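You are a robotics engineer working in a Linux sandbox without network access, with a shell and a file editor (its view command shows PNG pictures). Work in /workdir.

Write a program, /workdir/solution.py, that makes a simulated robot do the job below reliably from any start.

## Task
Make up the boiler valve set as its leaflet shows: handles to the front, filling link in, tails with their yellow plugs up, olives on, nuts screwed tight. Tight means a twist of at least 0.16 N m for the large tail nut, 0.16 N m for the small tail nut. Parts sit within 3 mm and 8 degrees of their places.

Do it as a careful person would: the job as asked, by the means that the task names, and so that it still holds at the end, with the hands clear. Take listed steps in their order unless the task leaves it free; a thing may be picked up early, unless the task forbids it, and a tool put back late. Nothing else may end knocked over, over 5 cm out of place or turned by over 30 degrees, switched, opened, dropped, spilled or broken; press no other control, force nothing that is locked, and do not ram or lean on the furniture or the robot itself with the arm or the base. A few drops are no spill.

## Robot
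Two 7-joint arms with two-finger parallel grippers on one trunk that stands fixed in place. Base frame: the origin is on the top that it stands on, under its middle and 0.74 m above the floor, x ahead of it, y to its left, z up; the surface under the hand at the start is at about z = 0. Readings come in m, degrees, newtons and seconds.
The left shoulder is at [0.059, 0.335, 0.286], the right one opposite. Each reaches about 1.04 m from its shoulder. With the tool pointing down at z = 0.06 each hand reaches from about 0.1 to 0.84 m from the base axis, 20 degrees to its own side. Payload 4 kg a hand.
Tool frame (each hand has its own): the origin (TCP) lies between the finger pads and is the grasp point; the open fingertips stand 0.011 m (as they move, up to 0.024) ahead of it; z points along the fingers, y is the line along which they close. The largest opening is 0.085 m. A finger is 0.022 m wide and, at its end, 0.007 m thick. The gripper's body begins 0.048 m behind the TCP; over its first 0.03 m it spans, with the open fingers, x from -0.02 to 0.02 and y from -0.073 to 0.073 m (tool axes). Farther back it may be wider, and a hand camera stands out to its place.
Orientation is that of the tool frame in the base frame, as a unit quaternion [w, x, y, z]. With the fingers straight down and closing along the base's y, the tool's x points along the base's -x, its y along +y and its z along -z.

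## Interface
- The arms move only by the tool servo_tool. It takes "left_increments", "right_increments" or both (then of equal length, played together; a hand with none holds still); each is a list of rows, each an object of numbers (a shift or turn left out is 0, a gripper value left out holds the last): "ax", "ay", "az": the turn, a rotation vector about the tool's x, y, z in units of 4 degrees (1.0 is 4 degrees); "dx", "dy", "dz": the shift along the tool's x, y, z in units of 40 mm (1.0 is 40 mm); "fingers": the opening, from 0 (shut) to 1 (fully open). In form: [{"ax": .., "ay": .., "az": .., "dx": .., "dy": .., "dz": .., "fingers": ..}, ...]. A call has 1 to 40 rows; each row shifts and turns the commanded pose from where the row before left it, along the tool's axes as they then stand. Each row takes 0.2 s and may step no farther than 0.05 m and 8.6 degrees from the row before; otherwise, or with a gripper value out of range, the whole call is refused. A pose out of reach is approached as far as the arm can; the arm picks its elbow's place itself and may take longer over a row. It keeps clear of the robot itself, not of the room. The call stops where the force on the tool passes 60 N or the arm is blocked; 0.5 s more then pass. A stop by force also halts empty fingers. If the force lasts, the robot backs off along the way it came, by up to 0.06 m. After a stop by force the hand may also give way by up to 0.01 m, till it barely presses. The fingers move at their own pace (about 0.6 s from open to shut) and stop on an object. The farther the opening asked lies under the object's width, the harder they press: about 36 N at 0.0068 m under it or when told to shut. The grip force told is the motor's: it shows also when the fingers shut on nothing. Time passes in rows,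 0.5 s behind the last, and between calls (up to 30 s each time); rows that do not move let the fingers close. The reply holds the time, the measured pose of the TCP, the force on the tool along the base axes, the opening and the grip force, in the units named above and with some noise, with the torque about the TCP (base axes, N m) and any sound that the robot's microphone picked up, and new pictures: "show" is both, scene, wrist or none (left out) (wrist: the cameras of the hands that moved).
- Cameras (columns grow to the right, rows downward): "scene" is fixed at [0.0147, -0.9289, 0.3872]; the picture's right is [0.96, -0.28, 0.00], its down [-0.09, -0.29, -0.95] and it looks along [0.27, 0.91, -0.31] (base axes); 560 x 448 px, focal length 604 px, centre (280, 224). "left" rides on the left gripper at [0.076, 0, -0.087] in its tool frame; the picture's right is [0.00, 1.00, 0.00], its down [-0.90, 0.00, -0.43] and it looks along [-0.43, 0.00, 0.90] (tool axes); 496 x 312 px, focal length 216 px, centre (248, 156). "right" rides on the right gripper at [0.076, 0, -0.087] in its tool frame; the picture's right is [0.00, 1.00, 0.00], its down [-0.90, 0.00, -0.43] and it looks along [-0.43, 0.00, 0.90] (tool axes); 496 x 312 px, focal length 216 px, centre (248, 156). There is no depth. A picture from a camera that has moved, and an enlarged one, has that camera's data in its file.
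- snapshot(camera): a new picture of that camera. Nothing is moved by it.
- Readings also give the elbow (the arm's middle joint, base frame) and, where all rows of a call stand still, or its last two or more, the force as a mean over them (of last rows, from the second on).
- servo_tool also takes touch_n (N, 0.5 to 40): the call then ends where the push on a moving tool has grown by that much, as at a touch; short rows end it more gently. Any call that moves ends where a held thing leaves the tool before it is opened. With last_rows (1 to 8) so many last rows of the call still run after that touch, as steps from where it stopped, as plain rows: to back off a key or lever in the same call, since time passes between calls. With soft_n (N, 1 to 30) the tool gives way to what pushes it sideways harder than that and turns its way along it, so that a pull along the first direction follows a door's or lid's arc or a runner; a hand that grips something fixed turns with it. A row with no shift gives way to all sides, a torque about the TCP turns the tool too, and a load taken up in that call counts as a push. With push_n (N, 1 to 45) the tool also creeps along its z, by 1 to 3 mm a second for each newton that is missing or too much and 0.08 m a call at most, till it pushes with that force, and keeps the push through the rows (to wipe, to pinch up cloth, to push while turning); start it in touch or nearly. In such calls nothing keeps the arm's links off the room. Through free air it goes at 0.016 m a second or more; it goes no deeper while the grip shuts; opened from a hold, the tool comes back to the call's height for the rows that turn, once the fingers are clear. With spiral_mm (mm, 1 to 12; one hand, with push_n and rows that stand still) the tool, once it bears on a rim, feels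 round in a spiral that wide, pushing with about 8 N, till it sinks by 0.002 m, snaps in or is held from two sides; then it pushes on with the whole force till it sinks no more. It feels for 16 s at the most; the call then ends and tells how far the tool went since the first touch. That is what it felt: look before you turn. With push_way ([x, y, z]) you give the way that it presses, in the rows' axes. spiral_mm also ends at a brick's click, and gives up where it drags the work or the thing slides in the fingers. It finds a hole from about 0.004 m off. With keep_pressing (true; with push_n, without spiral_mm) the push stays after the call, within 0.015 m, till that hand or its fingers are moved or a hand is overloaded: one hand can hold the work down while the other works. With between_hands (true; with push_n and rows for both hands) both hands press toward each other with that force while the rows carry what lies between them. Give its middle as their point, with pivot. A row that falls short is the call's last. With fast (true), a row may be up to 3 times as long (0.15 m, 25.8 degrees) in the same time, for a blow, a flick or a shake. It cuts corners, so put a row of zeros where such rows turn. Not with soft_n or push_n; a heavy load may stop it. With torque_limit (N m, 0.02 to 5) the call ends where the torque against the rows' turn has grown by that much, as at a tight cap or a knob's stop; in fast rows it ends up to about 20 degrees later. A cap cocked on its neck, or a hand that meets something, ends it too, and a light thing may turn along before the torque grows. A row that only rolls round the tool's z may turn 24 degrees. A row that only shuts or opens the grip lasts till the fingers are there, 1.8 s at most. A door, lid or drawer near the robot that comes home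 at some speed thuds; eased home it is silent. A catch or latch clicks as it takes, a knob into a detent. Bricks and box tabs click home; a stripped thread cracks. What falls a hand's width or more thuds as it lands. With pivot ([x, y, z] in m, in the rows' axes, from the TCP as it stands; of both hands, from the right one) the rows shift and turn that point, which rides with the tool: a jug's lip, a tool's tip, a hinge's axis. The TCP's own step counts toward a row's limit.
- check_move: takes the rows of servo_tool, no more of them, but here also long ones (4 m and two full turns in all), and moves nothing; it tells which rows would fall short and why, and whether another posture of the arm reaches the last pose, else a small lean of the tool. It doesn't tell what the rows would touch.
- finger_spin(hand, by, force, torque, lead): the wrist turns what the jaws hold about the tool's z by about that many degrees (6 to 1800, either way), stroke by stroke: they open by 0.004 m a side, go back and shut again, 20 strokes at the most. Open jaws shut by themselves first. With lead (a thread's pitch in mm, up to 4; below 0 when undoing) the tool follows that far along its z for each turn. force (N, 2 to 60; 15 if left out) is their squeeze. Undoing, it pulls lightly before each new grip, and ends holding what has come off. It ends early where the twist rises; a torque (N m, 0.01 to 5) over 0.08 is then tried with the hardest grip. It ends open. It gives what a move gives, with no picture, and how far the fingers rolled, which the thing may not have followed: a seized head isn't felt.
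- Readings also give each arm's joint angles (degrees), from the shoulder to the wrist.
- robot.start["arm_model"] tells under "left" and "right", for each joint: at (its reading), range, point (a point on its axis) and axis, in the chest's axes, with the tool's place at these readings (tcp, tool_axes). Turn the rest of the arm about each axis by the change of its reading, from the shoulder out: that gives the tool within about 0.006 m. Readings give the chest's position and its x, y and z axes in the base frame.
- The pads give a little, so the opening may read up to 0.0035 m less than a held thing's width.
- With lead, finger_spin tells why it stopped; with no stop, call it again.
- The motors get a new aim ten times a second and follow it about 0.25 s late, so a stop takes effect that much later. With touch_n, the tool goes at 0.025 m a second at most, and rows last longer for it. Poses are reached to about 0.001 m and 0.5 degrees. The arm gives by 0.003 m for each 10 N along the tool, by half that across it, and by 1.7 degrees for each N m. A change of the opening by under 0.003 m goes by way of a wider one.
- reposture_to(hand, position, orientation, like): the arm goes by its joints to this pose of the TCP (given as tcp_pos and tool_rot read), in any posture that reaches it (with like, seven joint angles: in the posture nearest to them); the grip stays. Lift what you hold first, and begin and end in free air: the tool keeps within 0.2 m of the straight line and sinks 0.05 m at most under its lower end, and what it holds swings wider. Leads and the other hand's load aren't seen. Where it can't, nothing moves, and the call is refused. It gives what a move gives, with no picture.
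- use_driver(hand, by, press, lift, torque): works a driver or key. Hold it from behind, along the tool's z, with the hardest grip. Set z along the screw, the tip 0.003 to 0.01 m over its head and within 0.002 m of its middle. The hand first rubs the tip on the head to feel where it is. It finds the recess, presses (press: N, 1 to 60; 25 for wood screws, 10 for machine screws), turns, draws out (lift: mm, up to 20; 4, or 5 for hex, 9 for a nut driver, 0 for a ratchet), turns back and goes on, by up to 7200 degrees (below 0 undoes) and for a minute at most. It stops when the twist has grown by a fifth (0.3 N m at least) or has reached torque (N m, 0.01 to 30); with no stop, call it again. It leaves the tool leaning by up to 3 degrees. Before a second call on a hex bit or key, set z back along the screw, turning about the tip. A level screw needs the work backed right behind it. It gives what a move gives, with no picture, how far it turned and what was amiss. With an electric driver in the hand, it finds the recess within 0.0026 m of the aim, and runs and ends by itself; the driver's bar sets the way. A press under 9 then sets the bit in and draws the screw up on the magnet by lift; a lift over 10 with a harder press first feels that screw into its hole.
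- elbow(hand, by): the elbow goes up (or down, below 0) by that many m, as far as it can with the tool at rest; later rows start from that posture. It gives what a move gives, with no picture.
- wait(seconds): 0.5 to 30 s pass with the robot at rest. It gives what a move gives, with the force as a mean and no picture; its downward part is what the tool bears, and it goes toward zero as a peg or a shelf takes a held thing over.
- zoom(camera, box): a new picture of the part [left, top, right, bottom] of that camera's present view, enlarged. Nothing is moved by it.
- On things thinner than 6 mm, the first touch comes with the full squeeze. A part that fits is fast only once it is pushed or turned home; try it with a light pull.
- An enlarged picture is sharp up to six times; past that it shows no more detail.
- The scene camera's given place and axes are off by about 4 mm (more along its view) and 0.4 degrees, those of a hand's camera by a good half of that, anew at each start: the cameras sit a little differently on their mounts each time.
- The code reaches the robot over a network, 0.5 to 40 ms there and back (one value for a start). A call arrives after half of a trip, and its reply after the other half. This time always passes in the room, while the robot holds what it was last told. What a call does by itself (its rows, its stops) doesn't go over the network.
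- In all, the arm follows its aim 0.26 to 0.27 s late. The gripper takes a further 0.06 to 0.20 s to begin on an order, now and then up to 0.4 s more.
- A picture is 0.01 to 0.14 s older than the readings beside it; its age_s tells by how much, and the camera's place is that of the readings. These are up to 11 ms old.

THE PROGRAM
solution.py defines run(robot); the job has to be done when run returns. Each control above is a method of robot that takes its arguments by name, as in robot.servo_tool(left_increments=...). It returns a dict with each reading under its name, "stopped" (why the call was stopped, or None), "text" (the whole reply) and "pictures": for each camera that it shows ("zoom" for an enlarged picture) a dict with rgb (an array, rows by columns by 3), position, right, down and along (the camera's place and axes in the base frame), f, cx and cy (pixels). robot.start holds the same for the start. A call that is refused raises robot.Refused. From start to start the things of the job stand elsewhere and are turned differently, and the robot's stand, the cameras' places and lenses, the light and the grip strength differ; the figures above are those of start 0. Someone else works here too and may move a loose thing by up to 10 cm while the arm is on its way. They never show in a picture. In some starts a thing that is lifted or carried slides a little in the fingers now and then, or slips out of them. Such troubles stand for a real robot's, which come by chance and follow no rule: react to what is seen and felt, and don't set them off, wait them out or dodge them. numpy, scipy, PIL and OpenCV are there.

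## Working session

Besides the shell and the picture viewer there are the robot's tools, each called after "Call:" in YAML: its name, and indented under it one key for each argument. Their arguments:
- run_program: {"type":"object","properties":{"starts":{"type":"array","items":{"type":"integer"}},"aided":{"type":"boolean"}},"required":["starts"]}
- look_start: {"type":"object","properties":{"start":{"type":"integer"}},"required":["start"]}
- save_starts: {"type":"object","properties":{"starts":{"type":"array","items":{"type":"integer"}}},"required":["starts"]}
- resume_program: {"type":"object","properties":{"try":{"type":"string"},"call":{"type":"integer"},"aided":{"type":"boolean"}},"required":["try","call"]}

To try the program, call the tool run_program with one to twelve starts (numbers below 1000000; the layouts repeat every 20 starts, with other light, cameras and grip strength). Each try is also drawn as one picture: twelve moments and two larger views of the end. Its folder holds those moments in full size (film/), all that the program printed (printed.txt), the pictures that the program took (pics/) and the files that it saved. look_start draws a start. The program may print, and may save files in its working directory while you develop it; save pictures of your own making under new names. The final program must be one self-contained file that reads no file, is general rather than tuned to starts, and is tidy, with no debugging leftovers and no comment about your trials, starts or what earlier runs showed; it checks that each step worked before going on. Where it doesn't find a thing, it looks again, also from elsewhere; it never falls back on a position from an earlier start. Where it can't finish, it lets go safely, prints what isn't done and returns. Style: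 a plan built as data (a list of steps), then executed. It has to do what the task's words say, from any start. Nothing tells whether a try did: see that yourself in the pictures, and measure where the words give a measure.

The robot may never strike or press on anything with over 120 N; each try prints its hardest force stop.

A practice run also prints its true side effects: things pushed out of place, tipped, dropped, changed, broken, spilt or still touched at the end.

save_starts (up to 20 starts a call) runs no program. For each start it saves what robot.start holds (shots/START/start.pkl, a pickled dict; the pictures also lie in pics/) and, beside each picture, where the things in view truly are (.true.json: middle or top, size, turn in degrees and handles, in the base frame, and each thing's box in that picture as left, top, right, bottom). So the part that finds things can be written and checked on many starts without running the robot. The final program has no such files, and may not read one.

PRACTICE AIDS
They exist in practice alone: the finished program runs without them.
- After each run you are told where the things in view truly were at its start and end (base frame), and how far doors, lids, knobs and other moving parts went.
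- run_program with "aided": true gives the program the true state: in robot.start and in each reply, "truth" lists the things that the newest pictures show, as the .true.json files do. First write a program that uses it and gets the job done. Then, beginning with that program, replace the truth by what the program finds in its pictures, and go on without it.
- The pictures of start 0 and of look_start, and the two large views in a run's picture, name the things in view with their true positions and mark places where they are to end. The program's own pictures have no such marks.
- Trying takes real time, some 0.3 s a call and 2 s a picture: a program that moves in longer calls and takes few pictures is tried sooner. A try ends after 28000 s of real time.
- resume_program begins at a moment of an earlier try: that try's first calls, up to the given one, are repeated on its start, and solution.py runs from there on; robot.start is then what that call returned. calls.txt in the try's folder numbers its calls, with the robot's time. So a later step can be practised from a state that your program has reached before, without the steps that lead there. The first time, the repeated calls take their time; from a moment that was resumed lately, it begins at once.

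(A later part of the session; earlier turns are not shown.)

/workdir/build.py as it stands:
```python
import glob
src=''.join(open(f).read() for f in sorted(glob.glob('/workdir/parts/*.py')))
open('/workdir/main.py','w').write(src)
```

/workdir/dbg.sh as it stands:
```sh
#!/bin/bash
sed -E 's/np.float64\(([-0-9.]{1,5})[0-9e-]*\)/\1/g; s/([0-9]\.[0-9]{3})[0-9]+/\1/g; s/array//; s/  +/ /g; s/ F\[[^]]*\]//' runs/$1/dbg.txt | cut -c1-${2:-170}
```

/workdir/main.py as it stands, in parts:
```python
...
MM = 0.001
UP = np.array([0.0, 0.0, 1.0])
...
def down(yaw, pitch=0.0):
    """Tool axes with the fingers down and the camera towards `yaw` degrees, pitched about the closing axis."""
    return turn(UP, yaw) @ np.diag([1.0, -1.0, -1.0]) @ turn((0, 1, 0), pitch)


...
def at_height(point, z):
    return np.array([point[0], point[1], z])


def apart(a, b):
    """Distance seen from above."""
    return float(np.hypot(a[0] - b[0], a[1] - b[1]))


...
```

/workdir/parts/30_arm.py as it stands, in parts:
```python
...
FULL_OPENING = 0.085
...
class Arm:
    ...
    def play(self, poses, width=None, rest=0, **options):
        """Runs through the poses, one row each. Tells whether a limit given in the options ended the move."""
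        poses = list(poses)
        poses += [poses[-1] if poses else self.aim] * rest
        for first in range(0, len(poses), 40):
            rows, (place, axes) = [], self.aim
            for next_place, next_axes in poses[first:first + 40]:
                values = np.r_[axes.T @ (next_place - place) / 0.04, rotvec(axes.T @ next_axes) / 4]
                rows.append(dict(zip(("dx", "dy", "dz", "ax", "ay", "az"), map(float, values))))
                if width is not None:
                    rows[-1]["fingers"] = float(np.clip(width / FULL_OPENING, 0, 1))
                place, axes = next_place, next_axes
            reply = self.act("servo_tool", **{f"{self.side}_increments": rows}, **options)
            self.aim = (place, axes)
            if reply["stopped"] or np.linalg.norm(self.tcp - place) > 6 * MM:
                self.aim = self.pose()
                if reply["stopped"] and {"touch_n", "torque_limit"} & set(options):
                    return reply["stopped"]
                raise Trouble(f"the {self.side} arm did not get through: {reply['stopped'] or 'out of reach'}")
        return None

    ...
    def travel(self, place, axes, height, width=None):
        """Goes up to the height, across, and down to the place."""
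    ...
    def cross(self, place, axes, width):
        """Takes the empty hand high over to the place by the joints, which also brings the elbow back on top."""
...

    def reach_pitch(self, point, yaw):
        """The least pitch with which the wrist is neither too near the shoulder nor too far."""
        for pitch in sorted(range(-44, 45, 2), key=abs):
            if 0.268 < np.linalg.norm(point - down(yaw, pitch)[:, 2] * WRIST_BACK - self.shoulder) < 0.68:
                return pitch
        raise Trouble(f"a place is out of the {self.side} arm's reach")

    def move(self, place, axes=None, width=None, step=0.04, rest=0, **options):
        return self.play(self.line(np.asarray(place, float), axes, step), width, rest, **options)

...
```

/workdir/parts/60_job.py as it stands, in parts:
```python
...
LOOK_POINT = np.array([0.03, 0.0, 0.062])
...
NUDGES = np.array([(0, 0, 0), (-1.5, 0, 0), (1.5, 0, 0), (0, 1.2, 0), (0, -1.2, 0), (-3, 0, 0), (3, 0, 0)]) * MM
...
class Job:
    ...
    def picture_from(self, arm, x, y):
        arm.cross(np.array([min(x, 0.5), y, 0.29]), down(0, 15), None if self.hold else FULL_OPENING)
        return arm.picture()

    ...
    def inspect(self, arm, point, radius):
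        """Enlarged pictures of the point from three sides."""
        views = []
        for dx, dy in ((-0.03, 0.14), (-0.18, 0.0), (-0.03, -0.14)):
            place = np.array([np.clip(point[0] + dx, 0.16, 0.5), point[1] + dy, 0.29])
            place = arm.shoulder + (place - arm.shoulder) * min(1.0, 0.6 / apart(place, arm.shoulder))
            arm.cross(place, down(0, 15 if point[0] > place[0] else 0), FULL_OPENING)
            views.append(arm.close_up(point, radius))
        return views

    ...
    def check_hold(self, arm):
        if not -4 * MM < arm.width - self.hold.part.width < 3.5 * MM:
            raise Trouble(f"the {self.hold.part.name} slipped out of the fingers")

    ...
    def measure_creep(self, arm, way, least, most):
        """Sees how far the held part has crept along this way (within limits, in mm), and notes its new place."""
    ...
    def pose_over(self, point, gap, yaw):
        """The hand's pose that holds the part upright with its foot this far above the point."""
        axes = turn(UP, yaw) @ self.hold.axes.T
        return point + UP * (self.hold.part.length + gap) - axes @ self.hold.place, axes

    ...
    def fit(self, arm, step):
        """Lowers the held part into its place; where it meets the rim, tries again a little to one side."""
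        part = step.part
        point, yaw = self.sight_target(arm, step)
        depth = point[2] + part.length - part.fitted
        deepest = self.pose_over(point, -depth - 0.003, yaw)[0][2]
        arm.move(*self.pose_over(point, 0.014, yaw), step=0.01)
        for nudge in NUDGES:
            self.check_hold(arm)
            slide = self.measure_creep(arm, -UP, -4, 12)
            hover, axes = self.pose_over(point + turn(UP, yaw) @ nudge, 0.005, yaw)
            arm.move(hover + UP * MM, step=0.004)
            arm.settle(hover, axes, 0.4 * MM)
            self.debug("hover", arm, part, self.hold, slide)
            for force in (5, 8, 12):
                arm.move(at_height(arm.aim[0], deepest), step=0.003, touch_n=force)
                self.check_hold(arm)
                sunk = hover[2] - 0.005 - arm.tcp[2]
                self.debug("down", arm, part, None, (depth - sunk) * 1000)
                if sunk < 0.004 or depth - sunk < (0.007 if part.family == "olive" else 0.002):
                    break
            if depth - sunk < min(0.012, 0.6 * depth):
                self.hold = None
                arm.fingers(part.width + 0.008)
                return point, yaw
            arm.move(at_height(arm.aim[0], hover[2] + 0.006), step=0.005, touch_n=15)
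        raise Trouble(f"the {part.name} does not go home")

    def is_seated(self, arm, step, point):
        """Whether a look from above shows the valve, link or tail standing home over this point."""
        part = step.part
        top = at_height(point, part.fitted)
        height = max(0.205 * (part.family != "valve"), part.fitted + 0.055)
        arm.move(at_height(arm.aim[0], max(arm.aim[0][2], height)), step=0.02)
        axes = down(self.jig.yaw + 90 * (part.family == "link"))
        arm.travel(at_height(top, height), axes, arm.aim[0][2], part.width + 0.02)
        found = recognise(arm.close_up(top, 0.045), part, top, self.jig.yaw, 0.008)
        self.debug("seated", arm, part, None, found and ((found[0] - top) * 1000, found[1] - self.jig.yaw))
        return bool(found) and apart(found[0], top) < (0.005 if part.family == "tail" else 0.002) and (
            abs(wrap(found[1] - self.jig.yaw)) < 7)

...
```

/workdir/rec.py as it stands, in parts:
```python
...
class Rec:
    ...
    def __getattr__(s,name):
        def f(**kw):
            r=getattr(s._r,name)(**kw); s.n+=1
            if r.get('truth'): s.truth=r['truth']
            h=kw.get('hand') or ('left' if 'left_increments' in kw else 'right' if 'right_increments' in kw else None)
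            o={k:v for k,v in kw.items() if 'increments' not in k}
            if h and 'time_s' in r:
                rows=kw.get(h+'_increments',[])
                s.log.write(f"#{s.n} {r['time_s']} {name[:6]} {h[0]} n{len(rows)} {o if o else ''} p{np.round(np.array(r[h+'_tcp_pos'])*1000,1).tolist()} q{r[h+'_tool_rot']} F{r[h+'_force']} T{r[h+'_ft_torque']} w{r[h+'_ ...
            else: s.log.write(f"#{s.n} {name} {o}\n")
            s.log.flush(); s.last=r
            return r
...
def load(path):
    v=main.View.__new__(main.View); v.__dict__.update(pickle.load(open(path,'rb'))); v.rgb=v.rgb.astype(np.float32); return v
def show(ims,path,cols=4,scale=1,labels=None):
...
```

Call:
run_program:
  starts: [20,33]
  aided: true

```text
start 20: the program ran to its end; ended at 368 s after 283 calls; force stops 0; side effects: none; picture: runs/028_start20/film.png
truly, at the start (base frame, m): large red-handled valve middle [0.294, 0.33, 0.049], turned -92.0 degrees; large plugged copper tail middle [0.378, -0.426, 0.051], turned -86.0 degrees; large tail olive middle [0.223, -0.438, 0.028], turned -86.0 degrees; small red-handled valve middle [0.29, 0.215, 0.049], turned -92.0 degrees; small plugged copper tail middle [0.364, -0.241, 0.051], turned -86.0 degrees; small blue-handled valve middle [0.394, 0.212, 0.049], turned -92.0 degrees; small plugged copper tail middle [0.369, -0.302, 0.051], turned -86.0 degrees; large blue-handled valve middle [0.397, 0.327, 0.049], turned -92.0 degrees; large plugged copper tail middle [0.373, -0.364, 0.051], turned -86.0 degrees; large tail olive middle [0.219, -0.376, 0.028], turned -86.0 degrees; filling link middle [0.212, 0.273, 0.029], turned -92.0 degrees; large tail nut middle [0.298, -0.432, 0.026], turned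 -86.0 degrees; small tail nut middle [0.284, -0.247, 0.026], turned -86.0 degrees; small tail nut middle [0.298, -0.298, 0.026], turned 77.0 degrees; large tail nut middle [0.293, -0.37, 0.026], turned -86.0 degrees; valve set leaflet middle [0.575, -0.061, 0.133], turned -90.0 degrees
truly, at the end (base frame, m): large red-handled valve middle [0.28, 0.078, 0.06], turned -90.0 degrees; large plugged copper tail middle [0.378, -0.426, 0.051], turned -86.0 degrees; large tail olive middle [0.223, -0.438, 0.028], turned -86.0 degrees; small red-handled valve middle [0.28, 0.014, 0.06], turned -90.0 degrees; small plugged copper tail middle [0.364, -0.241, 0.051], turned -86.0 degrees; small tail olive middle [0.209, -0.252, 0.029], turned -86.0 degrees; small blue-handled valve middle [0.293, -0.053, 0.06], turned -90.0 degrees; small plugged copper tail middle [0.369, -0.302, 0.051], turned -86.0 degrees; small tail olive middle [0.214, -0.314, 0.029], turned -86.0 degrees; large blue-handled valve middle [0.293, -0.119, 0.06], turned -90.0 degrees; large plugged copper tail middle [0.373, -0.364, 0.051], turned -86.0 degrees; large tail olive middle [0.219, -0.376, 0.028], turned -86.0 degrees; filling link middle [0.212, 0.273, 0.029], turned -92.0 degrees; large tail nut middle [0.298, -0.432, 0.026], turned -86.0 degrees; small tail nut middle [0.284, -0.247, 0.026], turned -86.0 degrees; small tail nut middle [0.298, -0.298, 0.026], turned 77.0 degrees
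large blue valve at place 4: the large blue valve is not seated
large blue valve at place 4: the large blue valve is not seated
filling link at place 3: the right arm did not get through: out of reach
filling link at place 3: the right arm did not get through: out of reach
filling link at place 3: the right arm did not get through: out of reach
filling link at place 3: the right arm did not get through: out of reach
filling link at place 3: the right arm did not get through: out of reach
filling link at place 3: the right arm did not get through: out of reach
filling link at place 3: the right arm did not get through: out of reach
Not done: filling link at place 3, large tail at place 1, small tail at place 2, small tail at place 3, large tail at place 4, large olive at place 1, small olive at place 2, small olive at place 3, large olive at place 4, large nut at place 1, small nut at place 2, small nut at place 3, large nut at place 4
calls 283 real 521 cpu 15

start 33: the program ran to its end; ended at 346 s after 251 calls; force stops 0; side effects: none; picture: runs/028_start33/film.png
truly, at the start (base frame, m): large red-handled valve middle [0.324, 0.381, 0.049], turned -80.0 degrees; large plugged copper tail middle [0.437, -0.422, 0.051], turned -95.0 degrees; large tail olive middle [0.283, -0.409, 0.028], turned -95.0 degrees; small red-handled valve middle [0.343, 0.267, 0.049], turned -80.0 degrees; small plugged copper tail middle [0.453, -0.237, 0.051], turned -95.0 degrees; small tail olive middle [0.299, -0.223, 0.029], turned -95.0 degrees; small blue-handled valve middle [0.445, 0.285, 0.049], turned -80.0 degrees; small plugged copper tail middle [0.448, -0.299, 0.051], turned -95.0 degrees; small tail olive middle [0.293, -0.285, 0.029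], turned -95.0 degrees; large blue-handled valve middle [0.425, 0.398, 0.049], turned -80.0 degrees; large plugged copper tail middle [0.442, -0.361, 0.051], turned -95.0 degrees; large tail olive middle [0.288, -0.347, 0.028], turned -95.0 degrees; filling link middle [0.255, 0.308, 0.029], turned -80.0 degrees; large tail nut middle [0.357, -0.415, 0.026], turned -95.0 degrees; small tail nut middle [0.374, -0.23, 0.026], turned -95.0 degrees; small tail nut middle [0.368, -0.292, 0.026], turned -95.0 degrees
truly, at the end (base frame, m): large red-handled valve middle [0.33, 0.079, 0.06], turned -90.0 degrees; large plugged copper tail middle [0.437, -0.422, 0.051], turned -95.0 degrees; large tail olive middle [0.283, -0.409, 0.028], turned -95.0 degrees; small red-handled valve middle [0.33, 0.014, 0.06], turned -90.0 degrees; small plugged copper tail middle [0.453, -0.237, 0.051], turned -95.0 degrees; small tail olive middle [0.299, -0.223, 0.029], turned -95.0 degrees; small blue-handled valve middle [0.343, -0.053, 0.06], turned -90.0 degrees; small plugged copper tail middle [0.448, -0.299, 0.051], turned -95.0 degrees; small tail olive middle [0.293, -0.285, 0.029], turned -95.0 degrees; large blue-handled valve middle [0.342, -0.119, 0.06], turned -90.0 degrees; large plugged copper tail middle [0.442, -0.361, 0.051], turned -95.0 degrees; large tail olive middle [0.288, -0.347, 0.028], turned -95.0 degrees; filling link middle [0.677, -0.448, 0.009], turned -17.0 degrees; large tail nut middle [0.357, -0.415, 0.026], turned -95.0 degrees; small tail nut middle [0.374, -0.23, 0.026], turned -95.0 degrees; small tail nut middle [0.368, -0.292, 0.026], turned -95.0 degrees
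filling link at place 3: the right arm did not get through: out of reach
while letting go: the right arm did not get through: out of reach
while letting go: the right arm did not get through: stopped in row 8 (right hand): the held thing left the tool; the commanded pose is now the measured one
filling link at place 3: the right arm did not get through: out of reach
filling link at place 3: the right arm did not get through: out of reach
filling link at place 3: the right arm did not get through: out of reach
filling link at place 3: the right arm did not get through: out of reach
filling link at place 3: the right arm did not get through: out of reach
filling link at place 3: the right arm did not get through: out of reach
Not done: filling link at place 3, large tail at place 1, small tail at place 2, small tail at place 3, large tail at place 4, large olive at place 1, small olive at place 2, small olive at place 3, large olive at place 4, large nut at place 1, small nut at place 2, small nut at place 3, large nut at place 4
calls 251 real 515 cpu 16
```

```bash
cd /workdir; ./dbg.sh 028_start20 200; echo; ./dbg.sh 028_start33 200 | tail -40
```

```text
#41 t91 large red valve confirm w46.0 (([300.4, 330. , 92. ]), (array([0.3 , 0.33, 0.09]), -2.30))
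#46 t97 large red valve gripped w26.1 err[-0.5 -0.6 0. ] yaw-92.0 tilt0
#53 t105 large red valve target w26.1 (([285.74, 78.92, 50. ]), 0.001, 0.707) err[-0.6 -0.2 0.2] yaw-89.0 tilt0
#65 t116 large red valve hover w26.1 (-0.59, 0.737) err[-0.5 -0.8 -0.8] yaw-90.0 tilt0
#68 t120 large red valve down w26.1 0.093
#73 t125 large red valve seated w45.6 (([-0.34, -0.66, 0. ]), 1.537)
#76 t128 small red valve confirm w43.5 (([296.4, 214.8, 92. ]), (array([0.3 , 0.22, 0.09]), -1.93))
#81 t134 small red valve gripped w22.8 err[-0.6 -0.1 0. ] yaw-92.0 tilt0
#88 t141 small red valve target w22.8 (([285.04, 12.89, 50. ]), 0.001, 0.695) err[-0.4 0.1 -0.3] yaw-90.0 tilt0
#100 t152 small red valve hover w22.8 (-0.42, 0.755) err[-0. -0. 0.2] yaw-90.0 tilt0
#103 t156 small red valve down w22.8 0.524
#108 t160 small red valve seated w43.2 (([0.51, 0.69, 0. ]), -0.13)
#113 t167 small blue valve confirm w43.2 (([385.2, 210. , 92. ]), (array([0.39, 0.21, 0.09]), -2.06))
#122 t177 small blue valve gripped w22.6 err[ 0.6 -0.2 0. ] yaw-92.0 tilt0
#129 t184 small blue valve target w22.0 (([284.93, -52.93, 50. ]), 0.001, 0.718) err[ 0.2 0.3 -15.4] yaw-90.0 tilt1
#136 t191 small blue valve hover w22.0 (12.66, 0.397) err[ 0.1 0.4 -2.8] yaw-90.0 tilt1
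#139 t195 small blue valve down w22.0 3.136
#140 t196 small blue valve down w22.0 3.236
#141 t198 small blue valve down w22.0 3.036
#146 t202 small blue valve seated w42.8 (([ 0.11, -0.38, 0. ]), -0.44)
#151 t210 large blue valve confirm w46.0 (([390. , 326.8, 92. ]), (array([0.39, 0.33, 0.09]), -2.0))
#156 t217 large blue valve gripped w26.1 err[ 0. 0.4 -0. ] yaw-92.0 tilt0
#163 t225 large blue valve target w26.1 (([ 285.65, -118.96, 50. ]), 0.001, 0.637) err[-0.1 -0.1 0.4] yaw-90.0 tilt0
#175 t236 large blue valve hover w26.1 (-0.16, 0.752) err[0.6 0.6 0.9] yaw-90.0 tilt1
#178 t240 large blue valve down w26.1 -0.337
#183 t245 large blue valve seated w45.4 
#183 t245 large blue valve trouble w45.4 the large blue valve is not seated
#190 t251 large blue valve seated w45.5 
#201 t262 large blue valve strays w85.2 (([ 285.65, -118.96, 50. ]), [(array([ 284.3 , -120.39, 106. ]), 17, 0.55)])
#204 t269 large blue valve confirm w46.5 (([ 284.3 , -120.39, 104. ]), (array([ 0.29, -0.12, 0.1 ]), 0.061))
#212 t278 large blue valve gripped w26.3 err[-0.4 -0.3 -1. ] yaw-90.0 tilt0
#219 t283 large blue valve target w26.3 (([ 285.78, -119.36, 50. ]), 0.001, 0.643) err[-0.6 0.6 -1.5] yaw-90.0 tilt0
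#231 t294 large blue valve hover w26.3 (0.400, 0.720) err[-1.3 0. -0.9] yaw-90.0 tilt0
#234 t298 large blue valve down w26.3 0.399
#239 t302 large blue valve seated w45.6 
#239 t302 large blue valve trouble w45.6 the large blue valve is not seated
#246 t309 large blue valve seated w45.7 (([0.45, 0.09, 0. ]), -0.55)
#254 t328 filling link trouble w85.5 the right arm did not get through: out of reach
#259 t334 filling link trouble w85.5 the right arm did not get through: out of reach
#263 t339 filling link trouble w85.5 the right arm did not get through: out of reach
#267 t344 filling link trouble w85.5 the right arm did not get through: out of reach
#271 t349 filling link trouble w85.5 the right arm did not get through: out of reach
#275 t354 filling link trouble w85.5 the right arm did not get through: out of reach
#279 t359 filling link trouble w85.5 the right arm did not get through: out of reach

#39 t82 large red valve confirm w46.2 (([329.2, 381.2, 92. ]), (array([0.33, 0.38, 0.09]), 10.36))
#44 t89 large red valve gripped w25.8 err[-0.6 -0.1 0. ] yaw-80.0 tilt0
#51 t97 large red valve target w25.8 (([335.4, 79.3, 50. ]), 0.094, 0.691) err[-0.9 -0.3 0.4] yaw-90.0 tilt0
#59 t105 large red valve hover w25.8 (-1.04, 0.634) err[-1.3 -0.6 -0.5] yaw-91.0 tilt0
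#62 t109 large red valve down w25.8 0.943
#67 t113 large red valve seated w46.5 (([-0.54, 0.21, 0. ]), -0.12)
#72 t120 small red valve confirm w43.7 (([348.4, 270. , 92. ]), (array([0.35, 0.27, 0.09]), 9.935))
#81 t130 small red valve gripped w22.8 err[-0.9 -0.7 0. ] yaw-80.0 tilt0
#88 t137 small red valve target w22.8 (([335.57, 13.06, 50. ]), 0.094, 0.692) err[-1.1 -0. -0.4] yaw-90.0 tilt0
#96 t144 small red valve hover w22.8 (-0.46, 0.780) err[-1. 0.1 -0.8] yaw-90.0 tilt0
#99 t149 small red valve down w22.8 0.262
#104 t153 small red valve seated w42.8 (([-0.66, 0.84, 0. ]), 0.163)
#109 t160 small blue valve confirm w42.8 (([438. , 282.8, 92. ]), (array([0.44, 0.28, 0.09]), 10.0))
#118 t170 small blue valve gripped w22.9 err[ 0.1 -0.2 -0. ] yaw-80.0 tilt0
#125 t177 small blue valve target w22.9 (([334.98, -52.77, 50. ]), 0.094, 0.653) err[ 0.2 -0.4 0.2] yaw-90.0 tilt0
#133 t184 small blue valve hover w22.9 (-0.5, 0.784) err[ 0.1 -0.4 -0.8] yaw-90.0 tilt0
#136 t189 small blue valve down w22.9 0.300
#141 t193 small blue valve seated w42.8 (([-0.24, -0.36, 0. ]), -0.80)
#146 t202 large blue valve confirm w45.9 (([416.4, 396.4, 92. ]), (array([0.42, 0.4 , 0.09]), 10.0))
#152 t209 large blue valve gripped w26.2 err[0.1 0.2 0. ] yaw-80.0 tilt0
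#159 t217 large blue valve target w26.2 (([ 335.58, -118.83, 50. ]), 0.094, 0.579) err[-0.1 -0.6 0. ] yaw-90.0 tilt1
#171 t228 large blue valve hover w26.2 (0.118, 0.559) err[ 0.1 0.2 -0.3] yaw-90.0 tilt0
#174 t232 large blue valve down w26.2 -0.119
#179 t236 large blue valve seated w46.6 (([-0.75, -0.32, 0. ]), 0.706)
#187 t257 filling link confirm w39.6 (([256.4, 306.8, 42. ]), (array([0.26, 0.31, 0.04]), 9.693))
#193 t263 filling link gripped w19.2 err[ 0.5 1. -0. ] yaw-80.0 tilt0
#200 t270 filling link target w19.2 (([367.83, -86.72, 80. ]), -0.15, 0.587) err[ 0.1 0.4 -0.7] yaw-90.0 tilt0
#201 t272 filling link trouble w19.2 the right arm did not get through: out of reach
#218 t294 filling link seated w40.0 
#223 t305 filling link trouble w85.1 the right arm did not get through: out of reach
#227 t310 filling link trouble w85.1 the right arm did not get through: out of reach
#231 t315 filling link trouble w85.1 the right arm did not get through: out of reach
#237 t322 filling link trouble w85.1 the right arm did not get through: out of reach
#243 t330 filling link trouble w85.1 the right arm did not get through: out of reach
#247 t335 filling link trouble w85.1 the right arm did not get through: out of reach
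```

```bash
cd /workdir; grep -n "" runs/028_start20/log.txt | sed -n 247,256p | cut -c1-330; echo; sed -n 198,218p runs/028_start33/log.txt | cut -c1-330; grep -n "link" tmp/main_026.py | head -30
```

```text
247:#247 310.9 servo_ l n4  p[284.3, -118.4, 260.7] q[0.003, 1.0, -0.001, 0.0] F[0.0, 0.4, -0.2] T[0.01, 0.01, -0.02] w45.7 g0.1 J[66, 28, 5, 78, -2, 74, -61]  
248:#248 316.6 repost l n0 {'hand': 'left', 'position': [0.4, 0.55, 0.32], 'orientation': [0.0, 1.0, 0.0, 0.0], 'like': [-32.54692369486986, 10, 0, 110, 0, 60, 32.54692369486986]} p[399.6, 550.3, 320.0] q[0.0, 1.0, 0.0, 0.0] F[-0.2, -0.8, -0.1] T[0.04, -0.04, 0.06] w45.7 g0.0 J[-16, 14, 22, 89, -5, 78, 39]  
249:#249 317.6 servo_ l n2  p[399.6, 550.1, 320.0] q[0.0, 1.0, 0.0, 0.0] F[0.8, 0.4, 0.4] T[-0.01, 0.02, 0.03] w42.5 g0.0 J[-16, 14, 22, 89, -5, 78, 39]  
250:#250 318.3 servo_ r n1  p[399.7, -550.8, 320.7] q[0.003, 1.0, 0.001, -0.002] F[0.4, -1.6, -1.1] T[0.01, -0.01, 0.02] w42.5 g0.1 J[-16, 14, 22, 89, -5, 78, 38]  
251:#251 324.0 repost r n0 {'hand': 'right', 'position': [0.34, 0.24, 0.29], 'orientation': [0.0, 0.9914448613738104, 0.0, 0.13052619222005157], 'like': [64.27144155063162, 10, 0, 110, 0, 60, -64.27144155063162]} p[339.6, 240.0, 290.4] q[-0.001, 0.991, -0.001, 0.131] F[0.4, 0.2, 0.8] T[0.03, 0.01, -0.02] w42.5 g0.0 J[81, 44, 28,
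252:#252 325.5 servo_ r n2  p[340.7, 239.8, 289.3] q[0.002, 0.992, 0.0, 0.13] F[-0.1, -0.4, -0.3] T[-0.02, -0.02, -0.03] w85.5 g0.0 J[81, 45, 28, 47, -6, 85, -61]  
253:#253 326.2 servo_ r n1 {'show': 'wrist'} p[340.7, 239.8, 289.4] q[0.002, 0.992, 0.0, 0.13] F[0.3, -0.3, -0.7] T[-0.01, -0.01, 0.04] w85.5 g0.0 J[81, 45, 28, 47, -6, 85, -61]  
254:#254 327.8 servo_ r n5  p[265.6, 324.2, 288.3] q[0.003, 0.991, 0.0, 0.131] F[0.3, 0.6, -0.8] T[-0.01, 0.04, 0.0] w85.5 g0.1 J[81, 62, 26, 9, -9, 106, -72]  
255:#255 328.9 servo_ r n3  p[265.1, 324.2, 288.8] q[0.003, 0.992, 0.0, 0.13] F[0.1, -0.1, 0.0] T[-0.04, -0.02, 0.01] w85.5 g0.1 J[81, 62, 26, 10, -9, 106, -72]  
256:#256 330.5 servo_ r n4  p[341.2, 239.3, 293.5] q[-0.002, 0.991, 0.003, 0.13] F[-0.3, -0.6, -0.1] T[-0.01, 0.01, -0.01] w85.5 g0.0 J[81, 44, 29, 48, -7, 84, -60]  

#198 269.7 servo_ r n10  p[334.0, -87.2, 175.2] q[-0.004, 0.708, 0.707, -0.003] F[0.0, 0.2, -0.9] T[0.0, -0.01, 0.0] w19.2 g30.1 J[51, 18, 13, 113, -6, 51, 55]  
#199 270.4 servo_ r n1  p[334.0, -87.2, 174.8] q[-0.004, 0.708, 0.707, -0.003] F[0.3, 0.4, -1.1] T[0.02, 0.01, 0.0] w19.2 g30.3 J[51, 18, 13, 113, -6, 50, 55]  
#200 zoom {'camera': 'right', 'box': [197, 85, 375, 197]}
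#201 271.7 servo_ r n1  p[374.7, -88.6, 172.7] q[-0.004, 0.708, 0.707, -0.003] F[1.1, 0.1, -1.3] T[-0.01, 0.02, 0.0] w19.2 g29.2 J[47, 21, 13, 108, -7, 52, 59]  
#202 272.8 servo_ r n3  p[374.4, -88.5, 173.2] q[-0.003, 0.708, 0.707, -0.001] F[0.1, 0.0, -0.9] T[0.0, 0.02, 0.01] w19.2 g29.7 J[47, 21, 13, 108, -6, 52, 59]  
#203 275.6 servo_ r n11 {'touch_n': 15} p[368.4, -87.6, 227.7] q[-0.003, 0.708, 0.707, -0.001] F[0.9, -0.3, -1.0] T[0.01, -0.03, 0.01] w19.2 g29.5 J[50, 16, 15, 103, -5, 61, 57]  
#204 276.7 servo_ r n3  p[368.3, -87.8, 227.2] q[-0.003, 0.708, 0.707, -0.001] F[-0.1, -1.1, 0.3] T[0.02, 0.01, -0.03] w19.2 g29.7 J[50, 16, 15, 103, -5, 61, 57]  
#205 277.4 servo_ r n1 {'touch_n': 15} p[368.3, -87.8, 227.3] q[-0.003, 0.708, 0.707, -0.001] F[-0.3, 0.3, -1.5] T[0.0, -0.01, 0.0] w19.2 g29.8 J[50, 16, 15, 103, -5, 61, 57]  
#206 278.4 servo_ r n2  p[368.8, -88.0, 260.5] q[-0.003, 0.708, 0.707, -0.001] F[-0.3, 0.1, -1.2] T[0.01, -0.05, 0.0] w19.2 g30.0 J[49, 14, 15, 99, -4, 67, 57]  
#207 279.1 servo_ r n1  p[368.8, -88.0, 260.0] q[-0.004, 0.708, 0.706, -0.001] F[0.0, 0.1, -1.1] T[0.0, -0.04, 0.0] w19.2 g30.0 J[49, 14, 15, 99, -4, 67, 57]  
#208 282.4 repost r n0 {'hand': 'right', 'position': [0.5, -0.3898497318954339, 0.29], 'orientation': [0.0, 0.9914448613738104, 0.0, 0.13052619222005157], 'like': [-7.333384893994432, 10, 0, 110, 0, 60, 7.333384893994435]} p[499.3, -390.2, 289.3] q[0.0, 0.991, -0.001, 0.131] F[-0.1, -1.0, -0.3] T[-0.01, -0.01, -0.05] w19.2 g29.7
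#209 283.3 servo_ r n2  p[500.4, -388.7, 291.0] q[0.001, 0.991, 0.0, 0.131] F[-0.8, -1.2, -1.8] T[0.02, -0.02, 0.02] w19.2 g29.7 J[-2, 10, 9, 101, -5, 55, 13]  
#210 284.0 servo_ r n1 {'show': 'wrist'} p[500.4, -388.7, 290.9] q[0.0, 0.991, -0.001, 0.131] F[0.4, -0.2, -0.2] T[0.0, -0.03, -0.02] w19.2 g29.7 J[-2, 10, 9, 101, -5, 55, 13]  
#211 286.2 servo_ r n12  p[629.0, -378.2, 197.4] q[-0.002, 1.0, 0.002, -0.001] F[-0.4, -0.5, -3.8] T[0.01, -0.01, 0.01] w0.0 g24.7 J[-1, 40, 8, 68, -6, 72, 9] stopped in row 8 (right hand): the held thing left the tool; the commanded pose is now the measured one {'heard': 'thud'}
#212 287.4 servo_ r n3  p[629.6, -378.7, 199.6] q[-0.001, 1.0, 0.002, 0.002] F[0.2, 0.4, -0.2] T[0.01, -0.02, -0.01] w0.0 g24.5 J[-1, 40, 8, 68, -6, 72, 9]  
#213 288.5 servo_ r n1  p[629.6, -378.7, 199.6] q[-0.001, 1.0, 0.002, 0.002] F[0.6, -0.6, -0.9] T[-0.01, 0.0, 0.04] w30.0 g0.1 J[-1, 40, 8, 68, -6, 72, 9]  
#214 289.4 servo_ r n2  p[630.1, -378.6, 222.8] q[-0.001, 1.0, 0.002, 0.002] F[-0.4, -0.6, 0.0] T[0.01, -0.01, -0.01] w30.0 g0.1 J[-1, 39, 8, 66, -6, 75, 9]  
#215 290.2 servo_ r n1  p[629.8, -378.7, 222.5] q[-0.001, 1.0, 0.002, 0.002] F[0.0, 0.5, -0.4] T[0.01, 0.0, 0.0] w30.0 g0.1 J[-1, 39, 8, 66, -6, 76, 9]  
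#216 293.3 servo_ r n13  p[369.6, -86.5, 206.2] q[0.002, 0.707, 0.708, 0.003] F[-0.5, 0.0, -0.8] T[0.04, -0.01, 0.01] w40.0 g0.1 J[24, 19, -19, 105, 8, 57, 44]  
#217 294.1 servo_ r n1  p[369.9, -87.0, 206.5] q[0.002, 0.707, 0.707, 0.003] F[0.1, 0.8, -0.3] T[-0.01, 0.01, 0.03] w40.0 g0.0 J[23, 19, -19, 105, 8, 57, 44]  
#218 zoom {'camera': 'right', 'box': [168, 91, 321, 187]}
1:"""Makes up the boiler valve set: valves, filling link, tails, olives and nuts, in the leaflet's order."""
482:    """Heights and lengths count from the middle of the part's top (of the link: the middle of its body)."""
517:LINK = Part("filling link", "link", (), (), 0.042, 0.105, 0.036, 0.0194, 0.012)
528:def link_outline(flat=False):
545:    return link_outline() if part.family == "link" else rings(*part.rim)
551:    outline, yaws = (link_outline(flat=True), range(-90, 90, 6)) if part.family == "link" else (rings(*part.rough), [0])
596:    if part.family == "link":
597:        place, yaw, score = match_level(view, link_outline(), place, reach, yaw, 10)
694:        way = 1 if part.family in ("valve", "link") else -1
699:            facing = yaw + 90 if part.family == "link" else 0
701:            view = self.look(arm, place, axes, 0.045 if part.family in ("valve", "link") else 0.03, part.width + 0.02)
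712:        return {"valve": yaw, "link": yaw + 90}.get(part.family, 0)
726:        hold = Hold(axes.T @ (place - tcp) * (1, 0, 1), axes.T @ turn(UP, facing if part.family != "link" else yaw))
745:        view = arm.close_up(top - UP * 0.005, 0.045 if part.family == "link" else 0.025)
753:        if step.part.family == "link":
777:        view = arm.close_up(point, 0.05 if part.family == "link" else 0.025)
778:        point, seen_yaw, score = match_level(view, outline, point, 0.005, self.jig.yaw, 4 * (part.family == "link"))
782:        if part.family == "link":
```

```bash
cd /workdir; python3 - <<'E'
from rec import *
import glob
fs=[f for f in sorted(glob.glob('runs/028_start20/v/*.pkl')) if f[-9:-5] in('0073','0146','0183','0190','0239','0246')]
print(fs)
show([load(f).rgb for f in fs],'tmp/a.png',3,labels=[f[-9:-4] for f in fs])
E
```

```text
['runs/028_start20/v/0073l.pkl', 'runs/028_start20/v/0146l.pkl', 'runs/028_start20/v/0183l.pkl', 'runs/028_start20/v/0190l.pkl', 'runs/028_start20/v/0239l.pkl', 'runs/028_start20/v/0246l.pkl']
```

View /workdir/tmp/a.png

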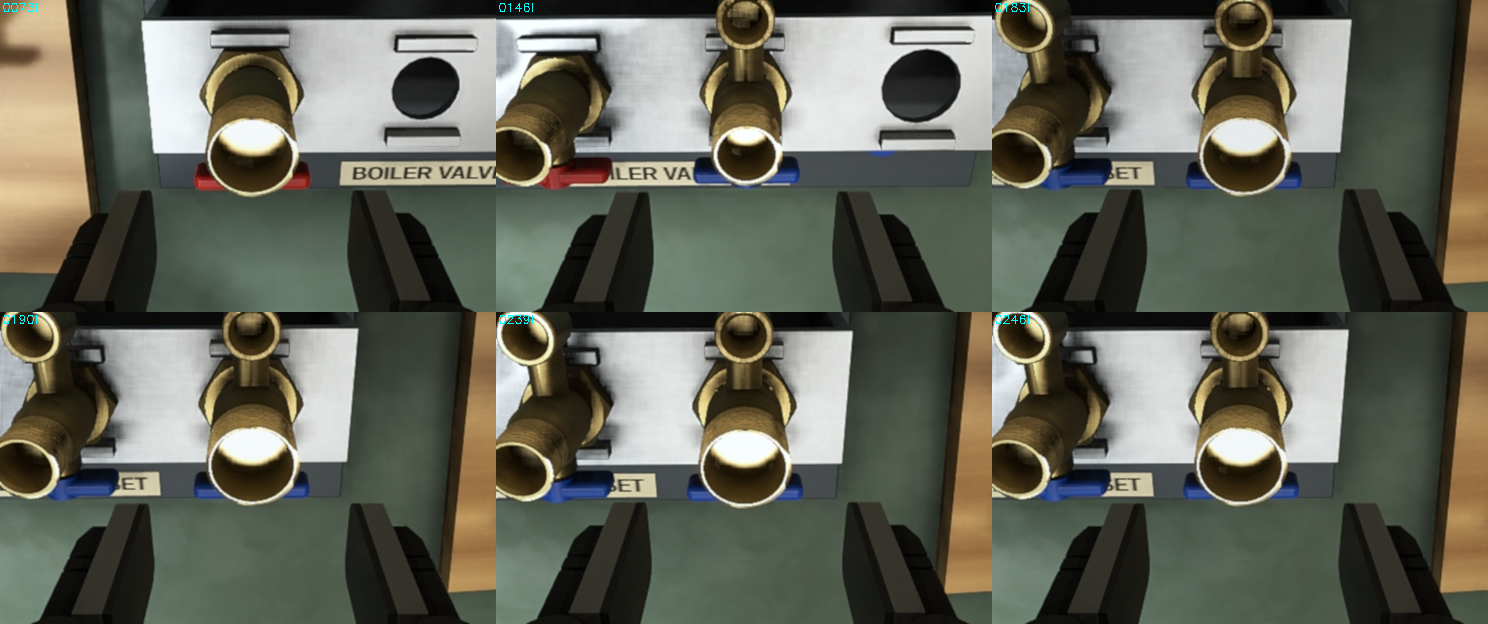

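```bash
cd /workdir; python3 - <<'E'
p='parts/60_job.py'; s=open(p).read()
def rep(a,b):
    global s
    assert s.count(a)==1,(s.count(a),a); s=s.replace(a,b)
rep('''        arm.cross(np.array([min(x, 0.5), y, 0.29]), down(0, 15), None if self.hold else FULL_OPENING)
''','''        arm.cross(arm.lookout(x, y), down(0, 15), None if self.hold else FULL_OPENING)
''')
rep('''            place = np.array([np.clip(point[0] + dx, 0.16, 0.5), point[1] + dy, 0.29])
            place = arm.shoulder + (place - arm.shoulder) * min(1.0, 0.6 / apart(place, arm.shoulder))
''','''            place = arm.lookout(point[0] + dx, point[1] + dy)
''')
rep('''        arm.move(*self.pose_over(point, 0.014, yaw), step=0.01)
        for nudge in NUDGES:
            self.check_hold(arm)
            slide = self.measure_creep(arm, -UP, -4, 12)
''','''        for nudge in NUDGES:
            self.check_hold(arm)
            slide = self.measure_creep(arm, -UP, -4, min(part.cover / MM, 28))
            arm.move(*self.pose_over(point, 0.014, yaw), step=0.01)
''')
rep('''        deepest = self.pose_over(point, -depth - 0.003, yaw)[0][2]
''','')
rep('''                arm.move(at_height(arm.aim[0], deepest), step=0.003, touch_n=force)
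''','''                arm.move(at_height(arm.aim[0], hover[2] - depth - 0.008), step=0.003, touch_n=force)
''')
rep('''        height = max(0.205 * (part.family != "valve"), part.fitted + 0.055)
        arm.move(at_height(arm.aim[0], max(arm.aim[0][2], height)), step=0.02)
        axes = down(self.jig.yaw + 90 * (part.family == "link"))
        arm.travel(at_height(top, height), axes, arm.aim[0][2], part.width + 0.02)
''','''        axes = down(self.jig.yaw + 90 * (part.family == "link"))
        place = top - axes @ LOOK_POINT
        arm.move(at_height(arm.aim[0], max(arm.aim[0][2], place[2])), step=0.02)
        arm.travel(place, axes, arm.aim[0][2], part.width + 0.02)
''')
open(p,'w').write(s)
p='parts/30_arm.py'; s=open(p).read()
rep("> 6 * MM:","> 0.02:")
rep('''    def reach_pitch(self''','''    def lookout(self, x, y):
        """A place high over the table, as near to this one as the arm goes with ease."""
        out = np.array([np.clip(x, 0.16, 0.5), y, 0.29]) - self.shoulder
        return self.shoulder + out * min(1.0, 0.62 / np.linalg.norm(out))

    def reach_pitch(self''')
open(p,'w').write(s)
p='rec.py'; s=open(p).read()
rep('''            s.log.flush(); s.last=r''','''            if any(w in (r.get('text') or '') for w in('reach','short','commanded')) and not r.get('stopped'): open('text.txt','a').write(f"#{s.n} {r['text']}\\n")
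            s.log.flush(); s.last=r''')
open(p,'w').write(s)
E
python3 build.py; python3 -c "import main, devrun"; sed -n '/def fit(/,/does not go home/p' parts/60_job.py
```

```text
    def fit(self, arm, step):
        """Lowers the held part into its place; where it meets the rim, tries again a little to one side."""
        part = step.part
        point, yaw = self.sight_target(arm, step)
        depth = point[2] + part.length - part.fitted
        for nudge in NUDGES:
            self.check_hold(arm)
            slide = self.measure_creep(arm, -UP, -4, min(part.cover / MM, 28))
            arm.move(*self.pose_over(point, 0.014, yaw), step=0.01)
            hover, axes = self.pose_over(point + turn(UP, yaw) @ nudge, 0.005, yaw)
            arm.move(hover + UP * MM, step=0.004)
            arm.settle(hover, axes, 0.4 * MM)
            self.debug("hover", arm, part, self.hold, slide)
            for force in (5, 8, 12):
                arm.move(at_height(arm.aim[0], hover[2] - depth - 0.008), step=0.003, touch_n=force)
                self.check_hold(arm)
                sunk = hover[2] - 0.005 - arm.tcp[2]
                self.debug("down", arm, part, None, (depth - sunk) * 1000)
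                if sunk < 0.004 or depth - sunk < (0.007 if part.family == "olive" else 0.002):
                    break
            if depth - sunk < min(0.012, 0.6 * depth):
                self.hold = None
                arm.fingers(part.width + 0.008)
                return point, yaw
            arm.move(at_height(arm.aim[0], hover[2] + 0.006), step=0.005, touch_n=15)
        raise Trouble(f"the {part.name} does not go home")
```

Call:
run_program:
  starts: [21,22,23,25]
  aided: true

```text
start 21: the program ran to its end; ended at 1199 s after 955 calls; force stops 0; side effects: none; picture: runs/029_start21/film.png
truly, at the start (base frame, m): large red-handled valve middle [0.334, 0.289, 0.049], turned -86.0 degrees; large plugged copper tail middle [0.362, -0.466, 0.051], turned -93.0 degrees; large tail olive middle [0.207, -0.457, 0.028], turned -93.0 degrees; small red-handled valve middle [0.343, 0.175, 0.049], turned -86.0 degrees; small plugged copper tail middle [0.372, -0.28, 0.051], turned -93.0 degrees; small tail olive middle [0.218, -0.271, 0.029], turned -93.0 degrees; small blue-handled valve middle [0.446, 0.182, 0.049], turned -86.0 degrees; small plugged copper tail middle [0.369, -0.342, 0.051], turned -93.0 degrees; small tail olive middle [0.214, -0.333, 0.029], turned -93.0 degrees; large blue-handled valve middle [0.436, 0.297, 0.049], turned -86.0 degrees; large plugged copper tail middle [0.365, -0.404, 0.051], turned -93.0 degrees; large tail olive middle [0.211, -0.395, 0.028], turned -93.0 degrees; filling link middle [0.259, 0.224, 0.029], turned -86.0 degrees; large tail nut middle [0.272, -0.475, 0.026], turned -35.0 degrees; small tail nut middle [0.277, -0.267, 0.026], turned -17.0 degrees; small tail nut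 middle [0.289, -0.338, 0.026], turned -93.0 degrees
truly, at the end (base frame, m): large red-handled valve middle [0.33, 0.03, 0.06], turned -90.0 degrees; large plugged copper tail middle [0.335, 0.03, 0.135], turned -65.0 degrees; small red-handled valve middle [0.33, -0.037, 0.06], turned -92.0 degrees; small plugged copper tail middle [0.335, -0.037, 0.135], turned 143.0 degrees; small blue-handled valve middle [0.343, -0.104, 0.06], turned -92.0 degrees; small plugged copper tail middle [0.335, -0.103, 0.135], turned 51.0 degrees; large blue-handled valve middle [0.342, -0.17, 0.06], turned -92.0 degrees; large plugged copper tail middle [0.335, -0.169, 0.135], turned -96.0 degrees; large tail olive middle [0.335, -0.169, 0.107], turned -92.0 degrees; filling link middle [0.368, -0.138, 0.092], turned -91.0 degrees; large tail nut middle [0.335, 0.03, 0.104], turned 97.0 degrees; small tail nut middle [0.335, -0.038, 0.104], turned 19.0 degrees; small tail nut middle [0.335, -0.103, 0.104], turned -40.0 degrees; large tail nut middle [0.335, -0.17, 0.104], turned 36.0 degrees; blue t-shirt middle [0.52, -0.745, 0.03], its own corners (two of the hem, then the upper outer ends) [[0.605, -0.886, 0.006], [0.595, -0.72, 0.014], [0.553, -0.846, 0.061], [0.593, -0.828, 0.011]], the middle of its top edge [0.627, -0.587, 0.022], 18% lying open; tail board middle [0.287, -0.366, 0.016], turned -92.0 degrees
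The valve set is made up.
calls 955 real 2233 cpu 34

start 22: the program ran to its end; ended at 3947 s after 3414 calls; force stops 0; side effects: none; picture: runs/029_start22/film.png
truly, at the start (base frame, m): large red-handled valve middle [0.3, 0.369, 0.049], turned -91.0 degrees; large plugged copper tail middle [0.396, -0.373, 0.051], turned -86.0 degrees; large tail olive middle [0.241, -0.384, 0.028], turned -86.0 degrees; small red-handled valve middle [0.298, 0.254, 0.049], turned -91.0 degrees; small plugged copper tail middle [0.382, -0.187, 0.051], turned -86.0 degrees; small tail olive middle [0.227, -0.198, 0.029], turned -86.0 degrees; small blue-handled valve middle [0.401, 0.252, 0.049], turned -91.0 degrees; small plugged copper tail middle [0.386, -0.249, 0.051], turned -86.0 degrees; small tail olive middle [0.232, -0.26, 0.029], turned -86.0 degrees; large blue-handled valve middle [0.402, 0.367, 0.049], turned -91.0 degrees; large plugged copper tail middle [0.391, -0.311, 0.051], turned -86.0 degrees; large tail olive middle [0.236, -0.322, 0.028], turned -86.0 degrees; filling link middle [0.219, 0.31, 0.029], turned -91.0 degrees; large tail nut middle [0.328, -0.371, 0.026], turned -59.0 degrees; small tail nut middle [0.302, -0.193, 0.026], turned -86.0 degrees; small tail nut middle [0.302, -0.245, 0.026], turned -96.0 degrees
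truly, at the end (base frame, m): large red-handled valve middle [0.28, 0.129, 0.06], turned -92.0 degrees; large plugged copper tail middle [0.285, 0.129, 0.135], turned -87.0 degrees; small red-handled valve middle [0.28, 0.063, 0.06], turned -92.0 degrees; small plugged copper tail middle [0.285, -0.003, 0.135], turned -87.0 degrees; small blue-handled valve middle [0.294, -0.003, 0.06], turned -90.0 degrees; small plugged copper tail middle [0.285, 0.063, 0.135], turned -10.0 degrees; large blue-handled valve middle [0.292, -0.069, 0.06], turned -90.0 degrees; large plugged copper tail middle [0.285, -0.068, 0.135], turned -88.0 degrees; filling link middle [0.317, -0.035, 0.092], turned -91.0 degrees; large tail nut middle [0.285, 0.129, 0.104], turned 36.0 degrees; small tail nut middle [0.285, 0.063, 0.104], turned -39.0 degrees; small tail nut middle [0.295, -0.252, 0.029], turned -105.0 degrees; large tail nut middle [0.31, -0.316, 0.026], turned -86.0 degrees; blue t-shirt middle [0.47, -0.645, 0.03], its own corners (two of the hem, then the upper outer ends) [[0.555, -0.786, 0.006], [0.545, -0.62, 0.014], [0.503, -0.746, 0.061], [0.543, -0.728, 0.011]], the middle of its top edge [0.577, -0.487, 0.022], 18% lying open; wash crate middle [0.455, -0.78, 0.025], turned -90.0 degrees; valve board middle [0.314, 0.308, 0.009], turned -91.0 degrees
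small tail at place 2: the right arm did not get through: stopped in row 7 (right hand): the held thing left the tool; the commanded pose is now the measured one
small olive at place 3: the fingers did not close on the small olive
large olive at place 4: the fingers did not close on the large olive
large olive at place 4: the fingers did not close on the large olive
small nut at place 2: the right arm did not get through: stopped in row 9 (right hand): the held thing left the tool; the commanded pose is now the measured one
small nut at place 3: the right arm refused a move: it found no way there; nothing moved
small nut at place 3: the right arm refused a move: it found no way there; nothing moved
small nut at place 3: the right arm refused a move: it found no way there; nothing moved
small nut at place 3: the right arm refused a move: it found no way there; nothing moved
small nut at place 3: the right arm refused a move: it found no way there; nothing moved
small nut at place 3: the right arm refused a move: it found no way there; nothing moved
small nut at place 3: the right arm refused a move: it found no way there; nothing moved
Not done: small nut at place 3, large nut at place 4
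calls 3407 real 4933 cpu 175

start 23: the program ran to its end; ended at 1295 s after 1014 calls; force stops 0; side effects: none; picture: runs/029_start23/film.png
truly, at the start (base frame, m): large red-handled valve middle [0.334, 0.337, 0.049], turned -89.0 degrees; large plugged copper tail middle [0.454, -0.474, 0.051], turned -91.0 degrees; large tail olive middle [0.299, -0.472, 0.028], turned -91.0 degrees; small red-handled valve middle [0.336, 0.222, 0.049], turned -89.0 degrees; small plugged copper tail middle [0.457, -0.289, 0.051], turned -91.0 degrees; small tail olive middle [0.302, -0.287, 0.029], turned -91.0 degrees; small blue-handled valve middle [0.439, 0.223, 0.049], turned -89.0 degrees; small plugged copper tail middle [0.456, -0.351, 0.051], turned -91.0 degrees; small tail olive middle [0.301, -0.349, 0.029], turned -91.0 degrees; large blue-handled valve middle [0.436, 0.338, 0.049], turned -89.0 degrees; large plugged copper tail middle [0.455, -0.413, 0.051], turned -91.0 degrees; large tail olive middle [0.3, -0.41, 0.028], turned -91.0 degrees; filling link middle [0.255, 0.275, 0.029], turned -89.0 degrees; large tail nut middle [0.383, -0.474, 0.026], turned -95.0 degrees; small tail nut middle [0.377, -0.287, 0.026], turned -91.0 degrees; small tail nut middle [0.376, -0.349, 0.026], turned -91.0 degrees
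truly, at the end (base frame, m): large red-handled valve middle [0.33, 0.029, 0.06], turned -92.0 degrees; large plugged copper tail middle [0.335, 0.029, 0.135], turned 53.0 degrees; small red-handled valve middle [0.33, -0.036, 0.06], turned -93.0 degrees; small plugged copper tail middle [0.335, -0.036, 0.135], turned -30.0 degrees; small blue-handled valve middle [0.343, -0.103, 0.06], turned -92.0 degrees; small plugged copper tail middle [0.335, -0.102, 0.135], turned 70.0 degrees; large blue-handled valve middle [0.342, -0.169, 0.06], turned -92.0 degrees; large plugged copper tail middle [0.335, -0.169, 0.135], turned -133.0 degrees; large tail olive middle [0.335, -0.169, 0.107], turned -92.0 degrees; filling link middle [0.368, -0.137, 0.092], turned -90.0 degrees; large tail nut middle [0.335, -0.169, 0.104], turned 34.0 degrees; small tail nut middle [0.335, -0.036, 0.104], turned -41.0 degrees; small tail nut middle [0.335, -0.102, 0.104], turned 18.0 degrees; large tail nut middle [0.335, 0.029, 0.104], turned 38.0 degrees; tail board middle [0.375, -0.38, 0.016], turned -91.0 degrees; blue t-shirt middle [0.52, -0.745, 0.03], its own corners (two of the hem, then the upper outer ends) [[0.605, -0.886, 0.006], [0.595, -0.72, 0.014], [0.553, -0.846, 0.061], [0.593, -0.828, 0.011]], the middle of its top edge [0.627, -0.587, 0.022], 18% lying open
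The valve set is made up.
calls 1014 real 2365 cpu 35

start 25: the program ran to its end; ended at 1197 s after 930 calls; force stops 0; side effects: none; picture: runs/029_start25/film.png
truly, at the start (base frame, m): large red-handled valve middle [0.345, 0.382, 0.049], turned -96.0 degrees; large plugged copper tail middle [0.451, -0.431, 0.051], turned -87.0 degrees; large tail olive middle [0.296, -0.44, 0.028], turned -87.0 degrees; small red-handled valve middle [0.334, 0.267, 0.049], turned -96.0 degrees; small plugged copper tail middle [0.44, -0.246, 0.051], turned -87.0 degrees; small tail olive middle [0.285, -0.255, 0.029], turned -87.0 degrees; small blue-handled valve middle [0.437, 0.257, 0.049], turned -96.0 degrees; small plugged copper tail middle [0.443, -0.308, 0.051], turned -87.0 degrees; small tail olive middle [0.289, -0.316, 0.029], turned -87.0 degrees; large blue-handled valve middle [0.447, 0.371, 0.049], turned -96.0 degrees; large plugged copper tail middle [0.447, -0.369, 0.051], turned -87.0 degrees; large tail olive middle [0.292, -0.378, 0.028], turned -87.0 degrees; filling link middle [0.26, 0.33, 0.029], turned -96.0 degrees; large tail nut middle [0.356, -0.436, 0.026], turned -52.0 degrees; small tail nut middle [0.36, -0.25, 0.026], turned -87.0 degrees; small tail nut middle [0.364, -0.312, 0.026], turned -87.0 degrees
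truly, at the end (base frame, m): large red-handled valve middle [0.33, 0.079, 0.06], turned -92.0 degrees; large plugged copper tail middle [0.335, 0.079, 0.135], turned 94.0 degrees; large tail olive middle [0.335, -0.118, 0.107], turned -93.0 degrees; small red-handled valve middle [0.33, 0.013, 0.06], turned -93.0 degrees; small plugged copper tail middle [0.335, 0.013, 0.135], turned 146.0 degrees; small blue-handled valve middle [0.343, -0.054, 0.06], turned -92.0 degrees; small plugged copper tail middle [0.335, -0.053, 0.135], turned 103.0 degrees; large blue-handled valve middle [0.342, -0.119, 0.06], turned -91.0 degrees; large plugged copper tail middle [0.335, -0.118, 0.135], turned -109.0 degrees; filling link middle [0.368, -0.087, 0.092], turned -90.0 degrees; large tail nut middle [0.335, 0.079, 0.104], turned 35.0 degrees; small tail nut middle [0.335, 0.013, 0.104], turned -41.0 degrees; small tail nut middle [0.335, -0.053, 0.104], turned -39.0 degrees; large tail nut middle [0.335, -0.118, 0.104], turned 40.0 degrees; blue t-shirt middle [0.52, -0.695, 0.03], its own corners (two of the hem, then the upper outer ends) [[0.605, -0.836, 0.006], [0.595, -0.67, 0.014], [0.553, -0.796, 0.061], [0.593, -0.778, 0.011]], the middle of its top edge [0.627, -0.537, 0.022], 18% lying open; tail board middle [0.365, -0.343, 0.016], turned -87.0 degrees
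The valve set is made up.
calls 930 real 2132 cpu 30
```

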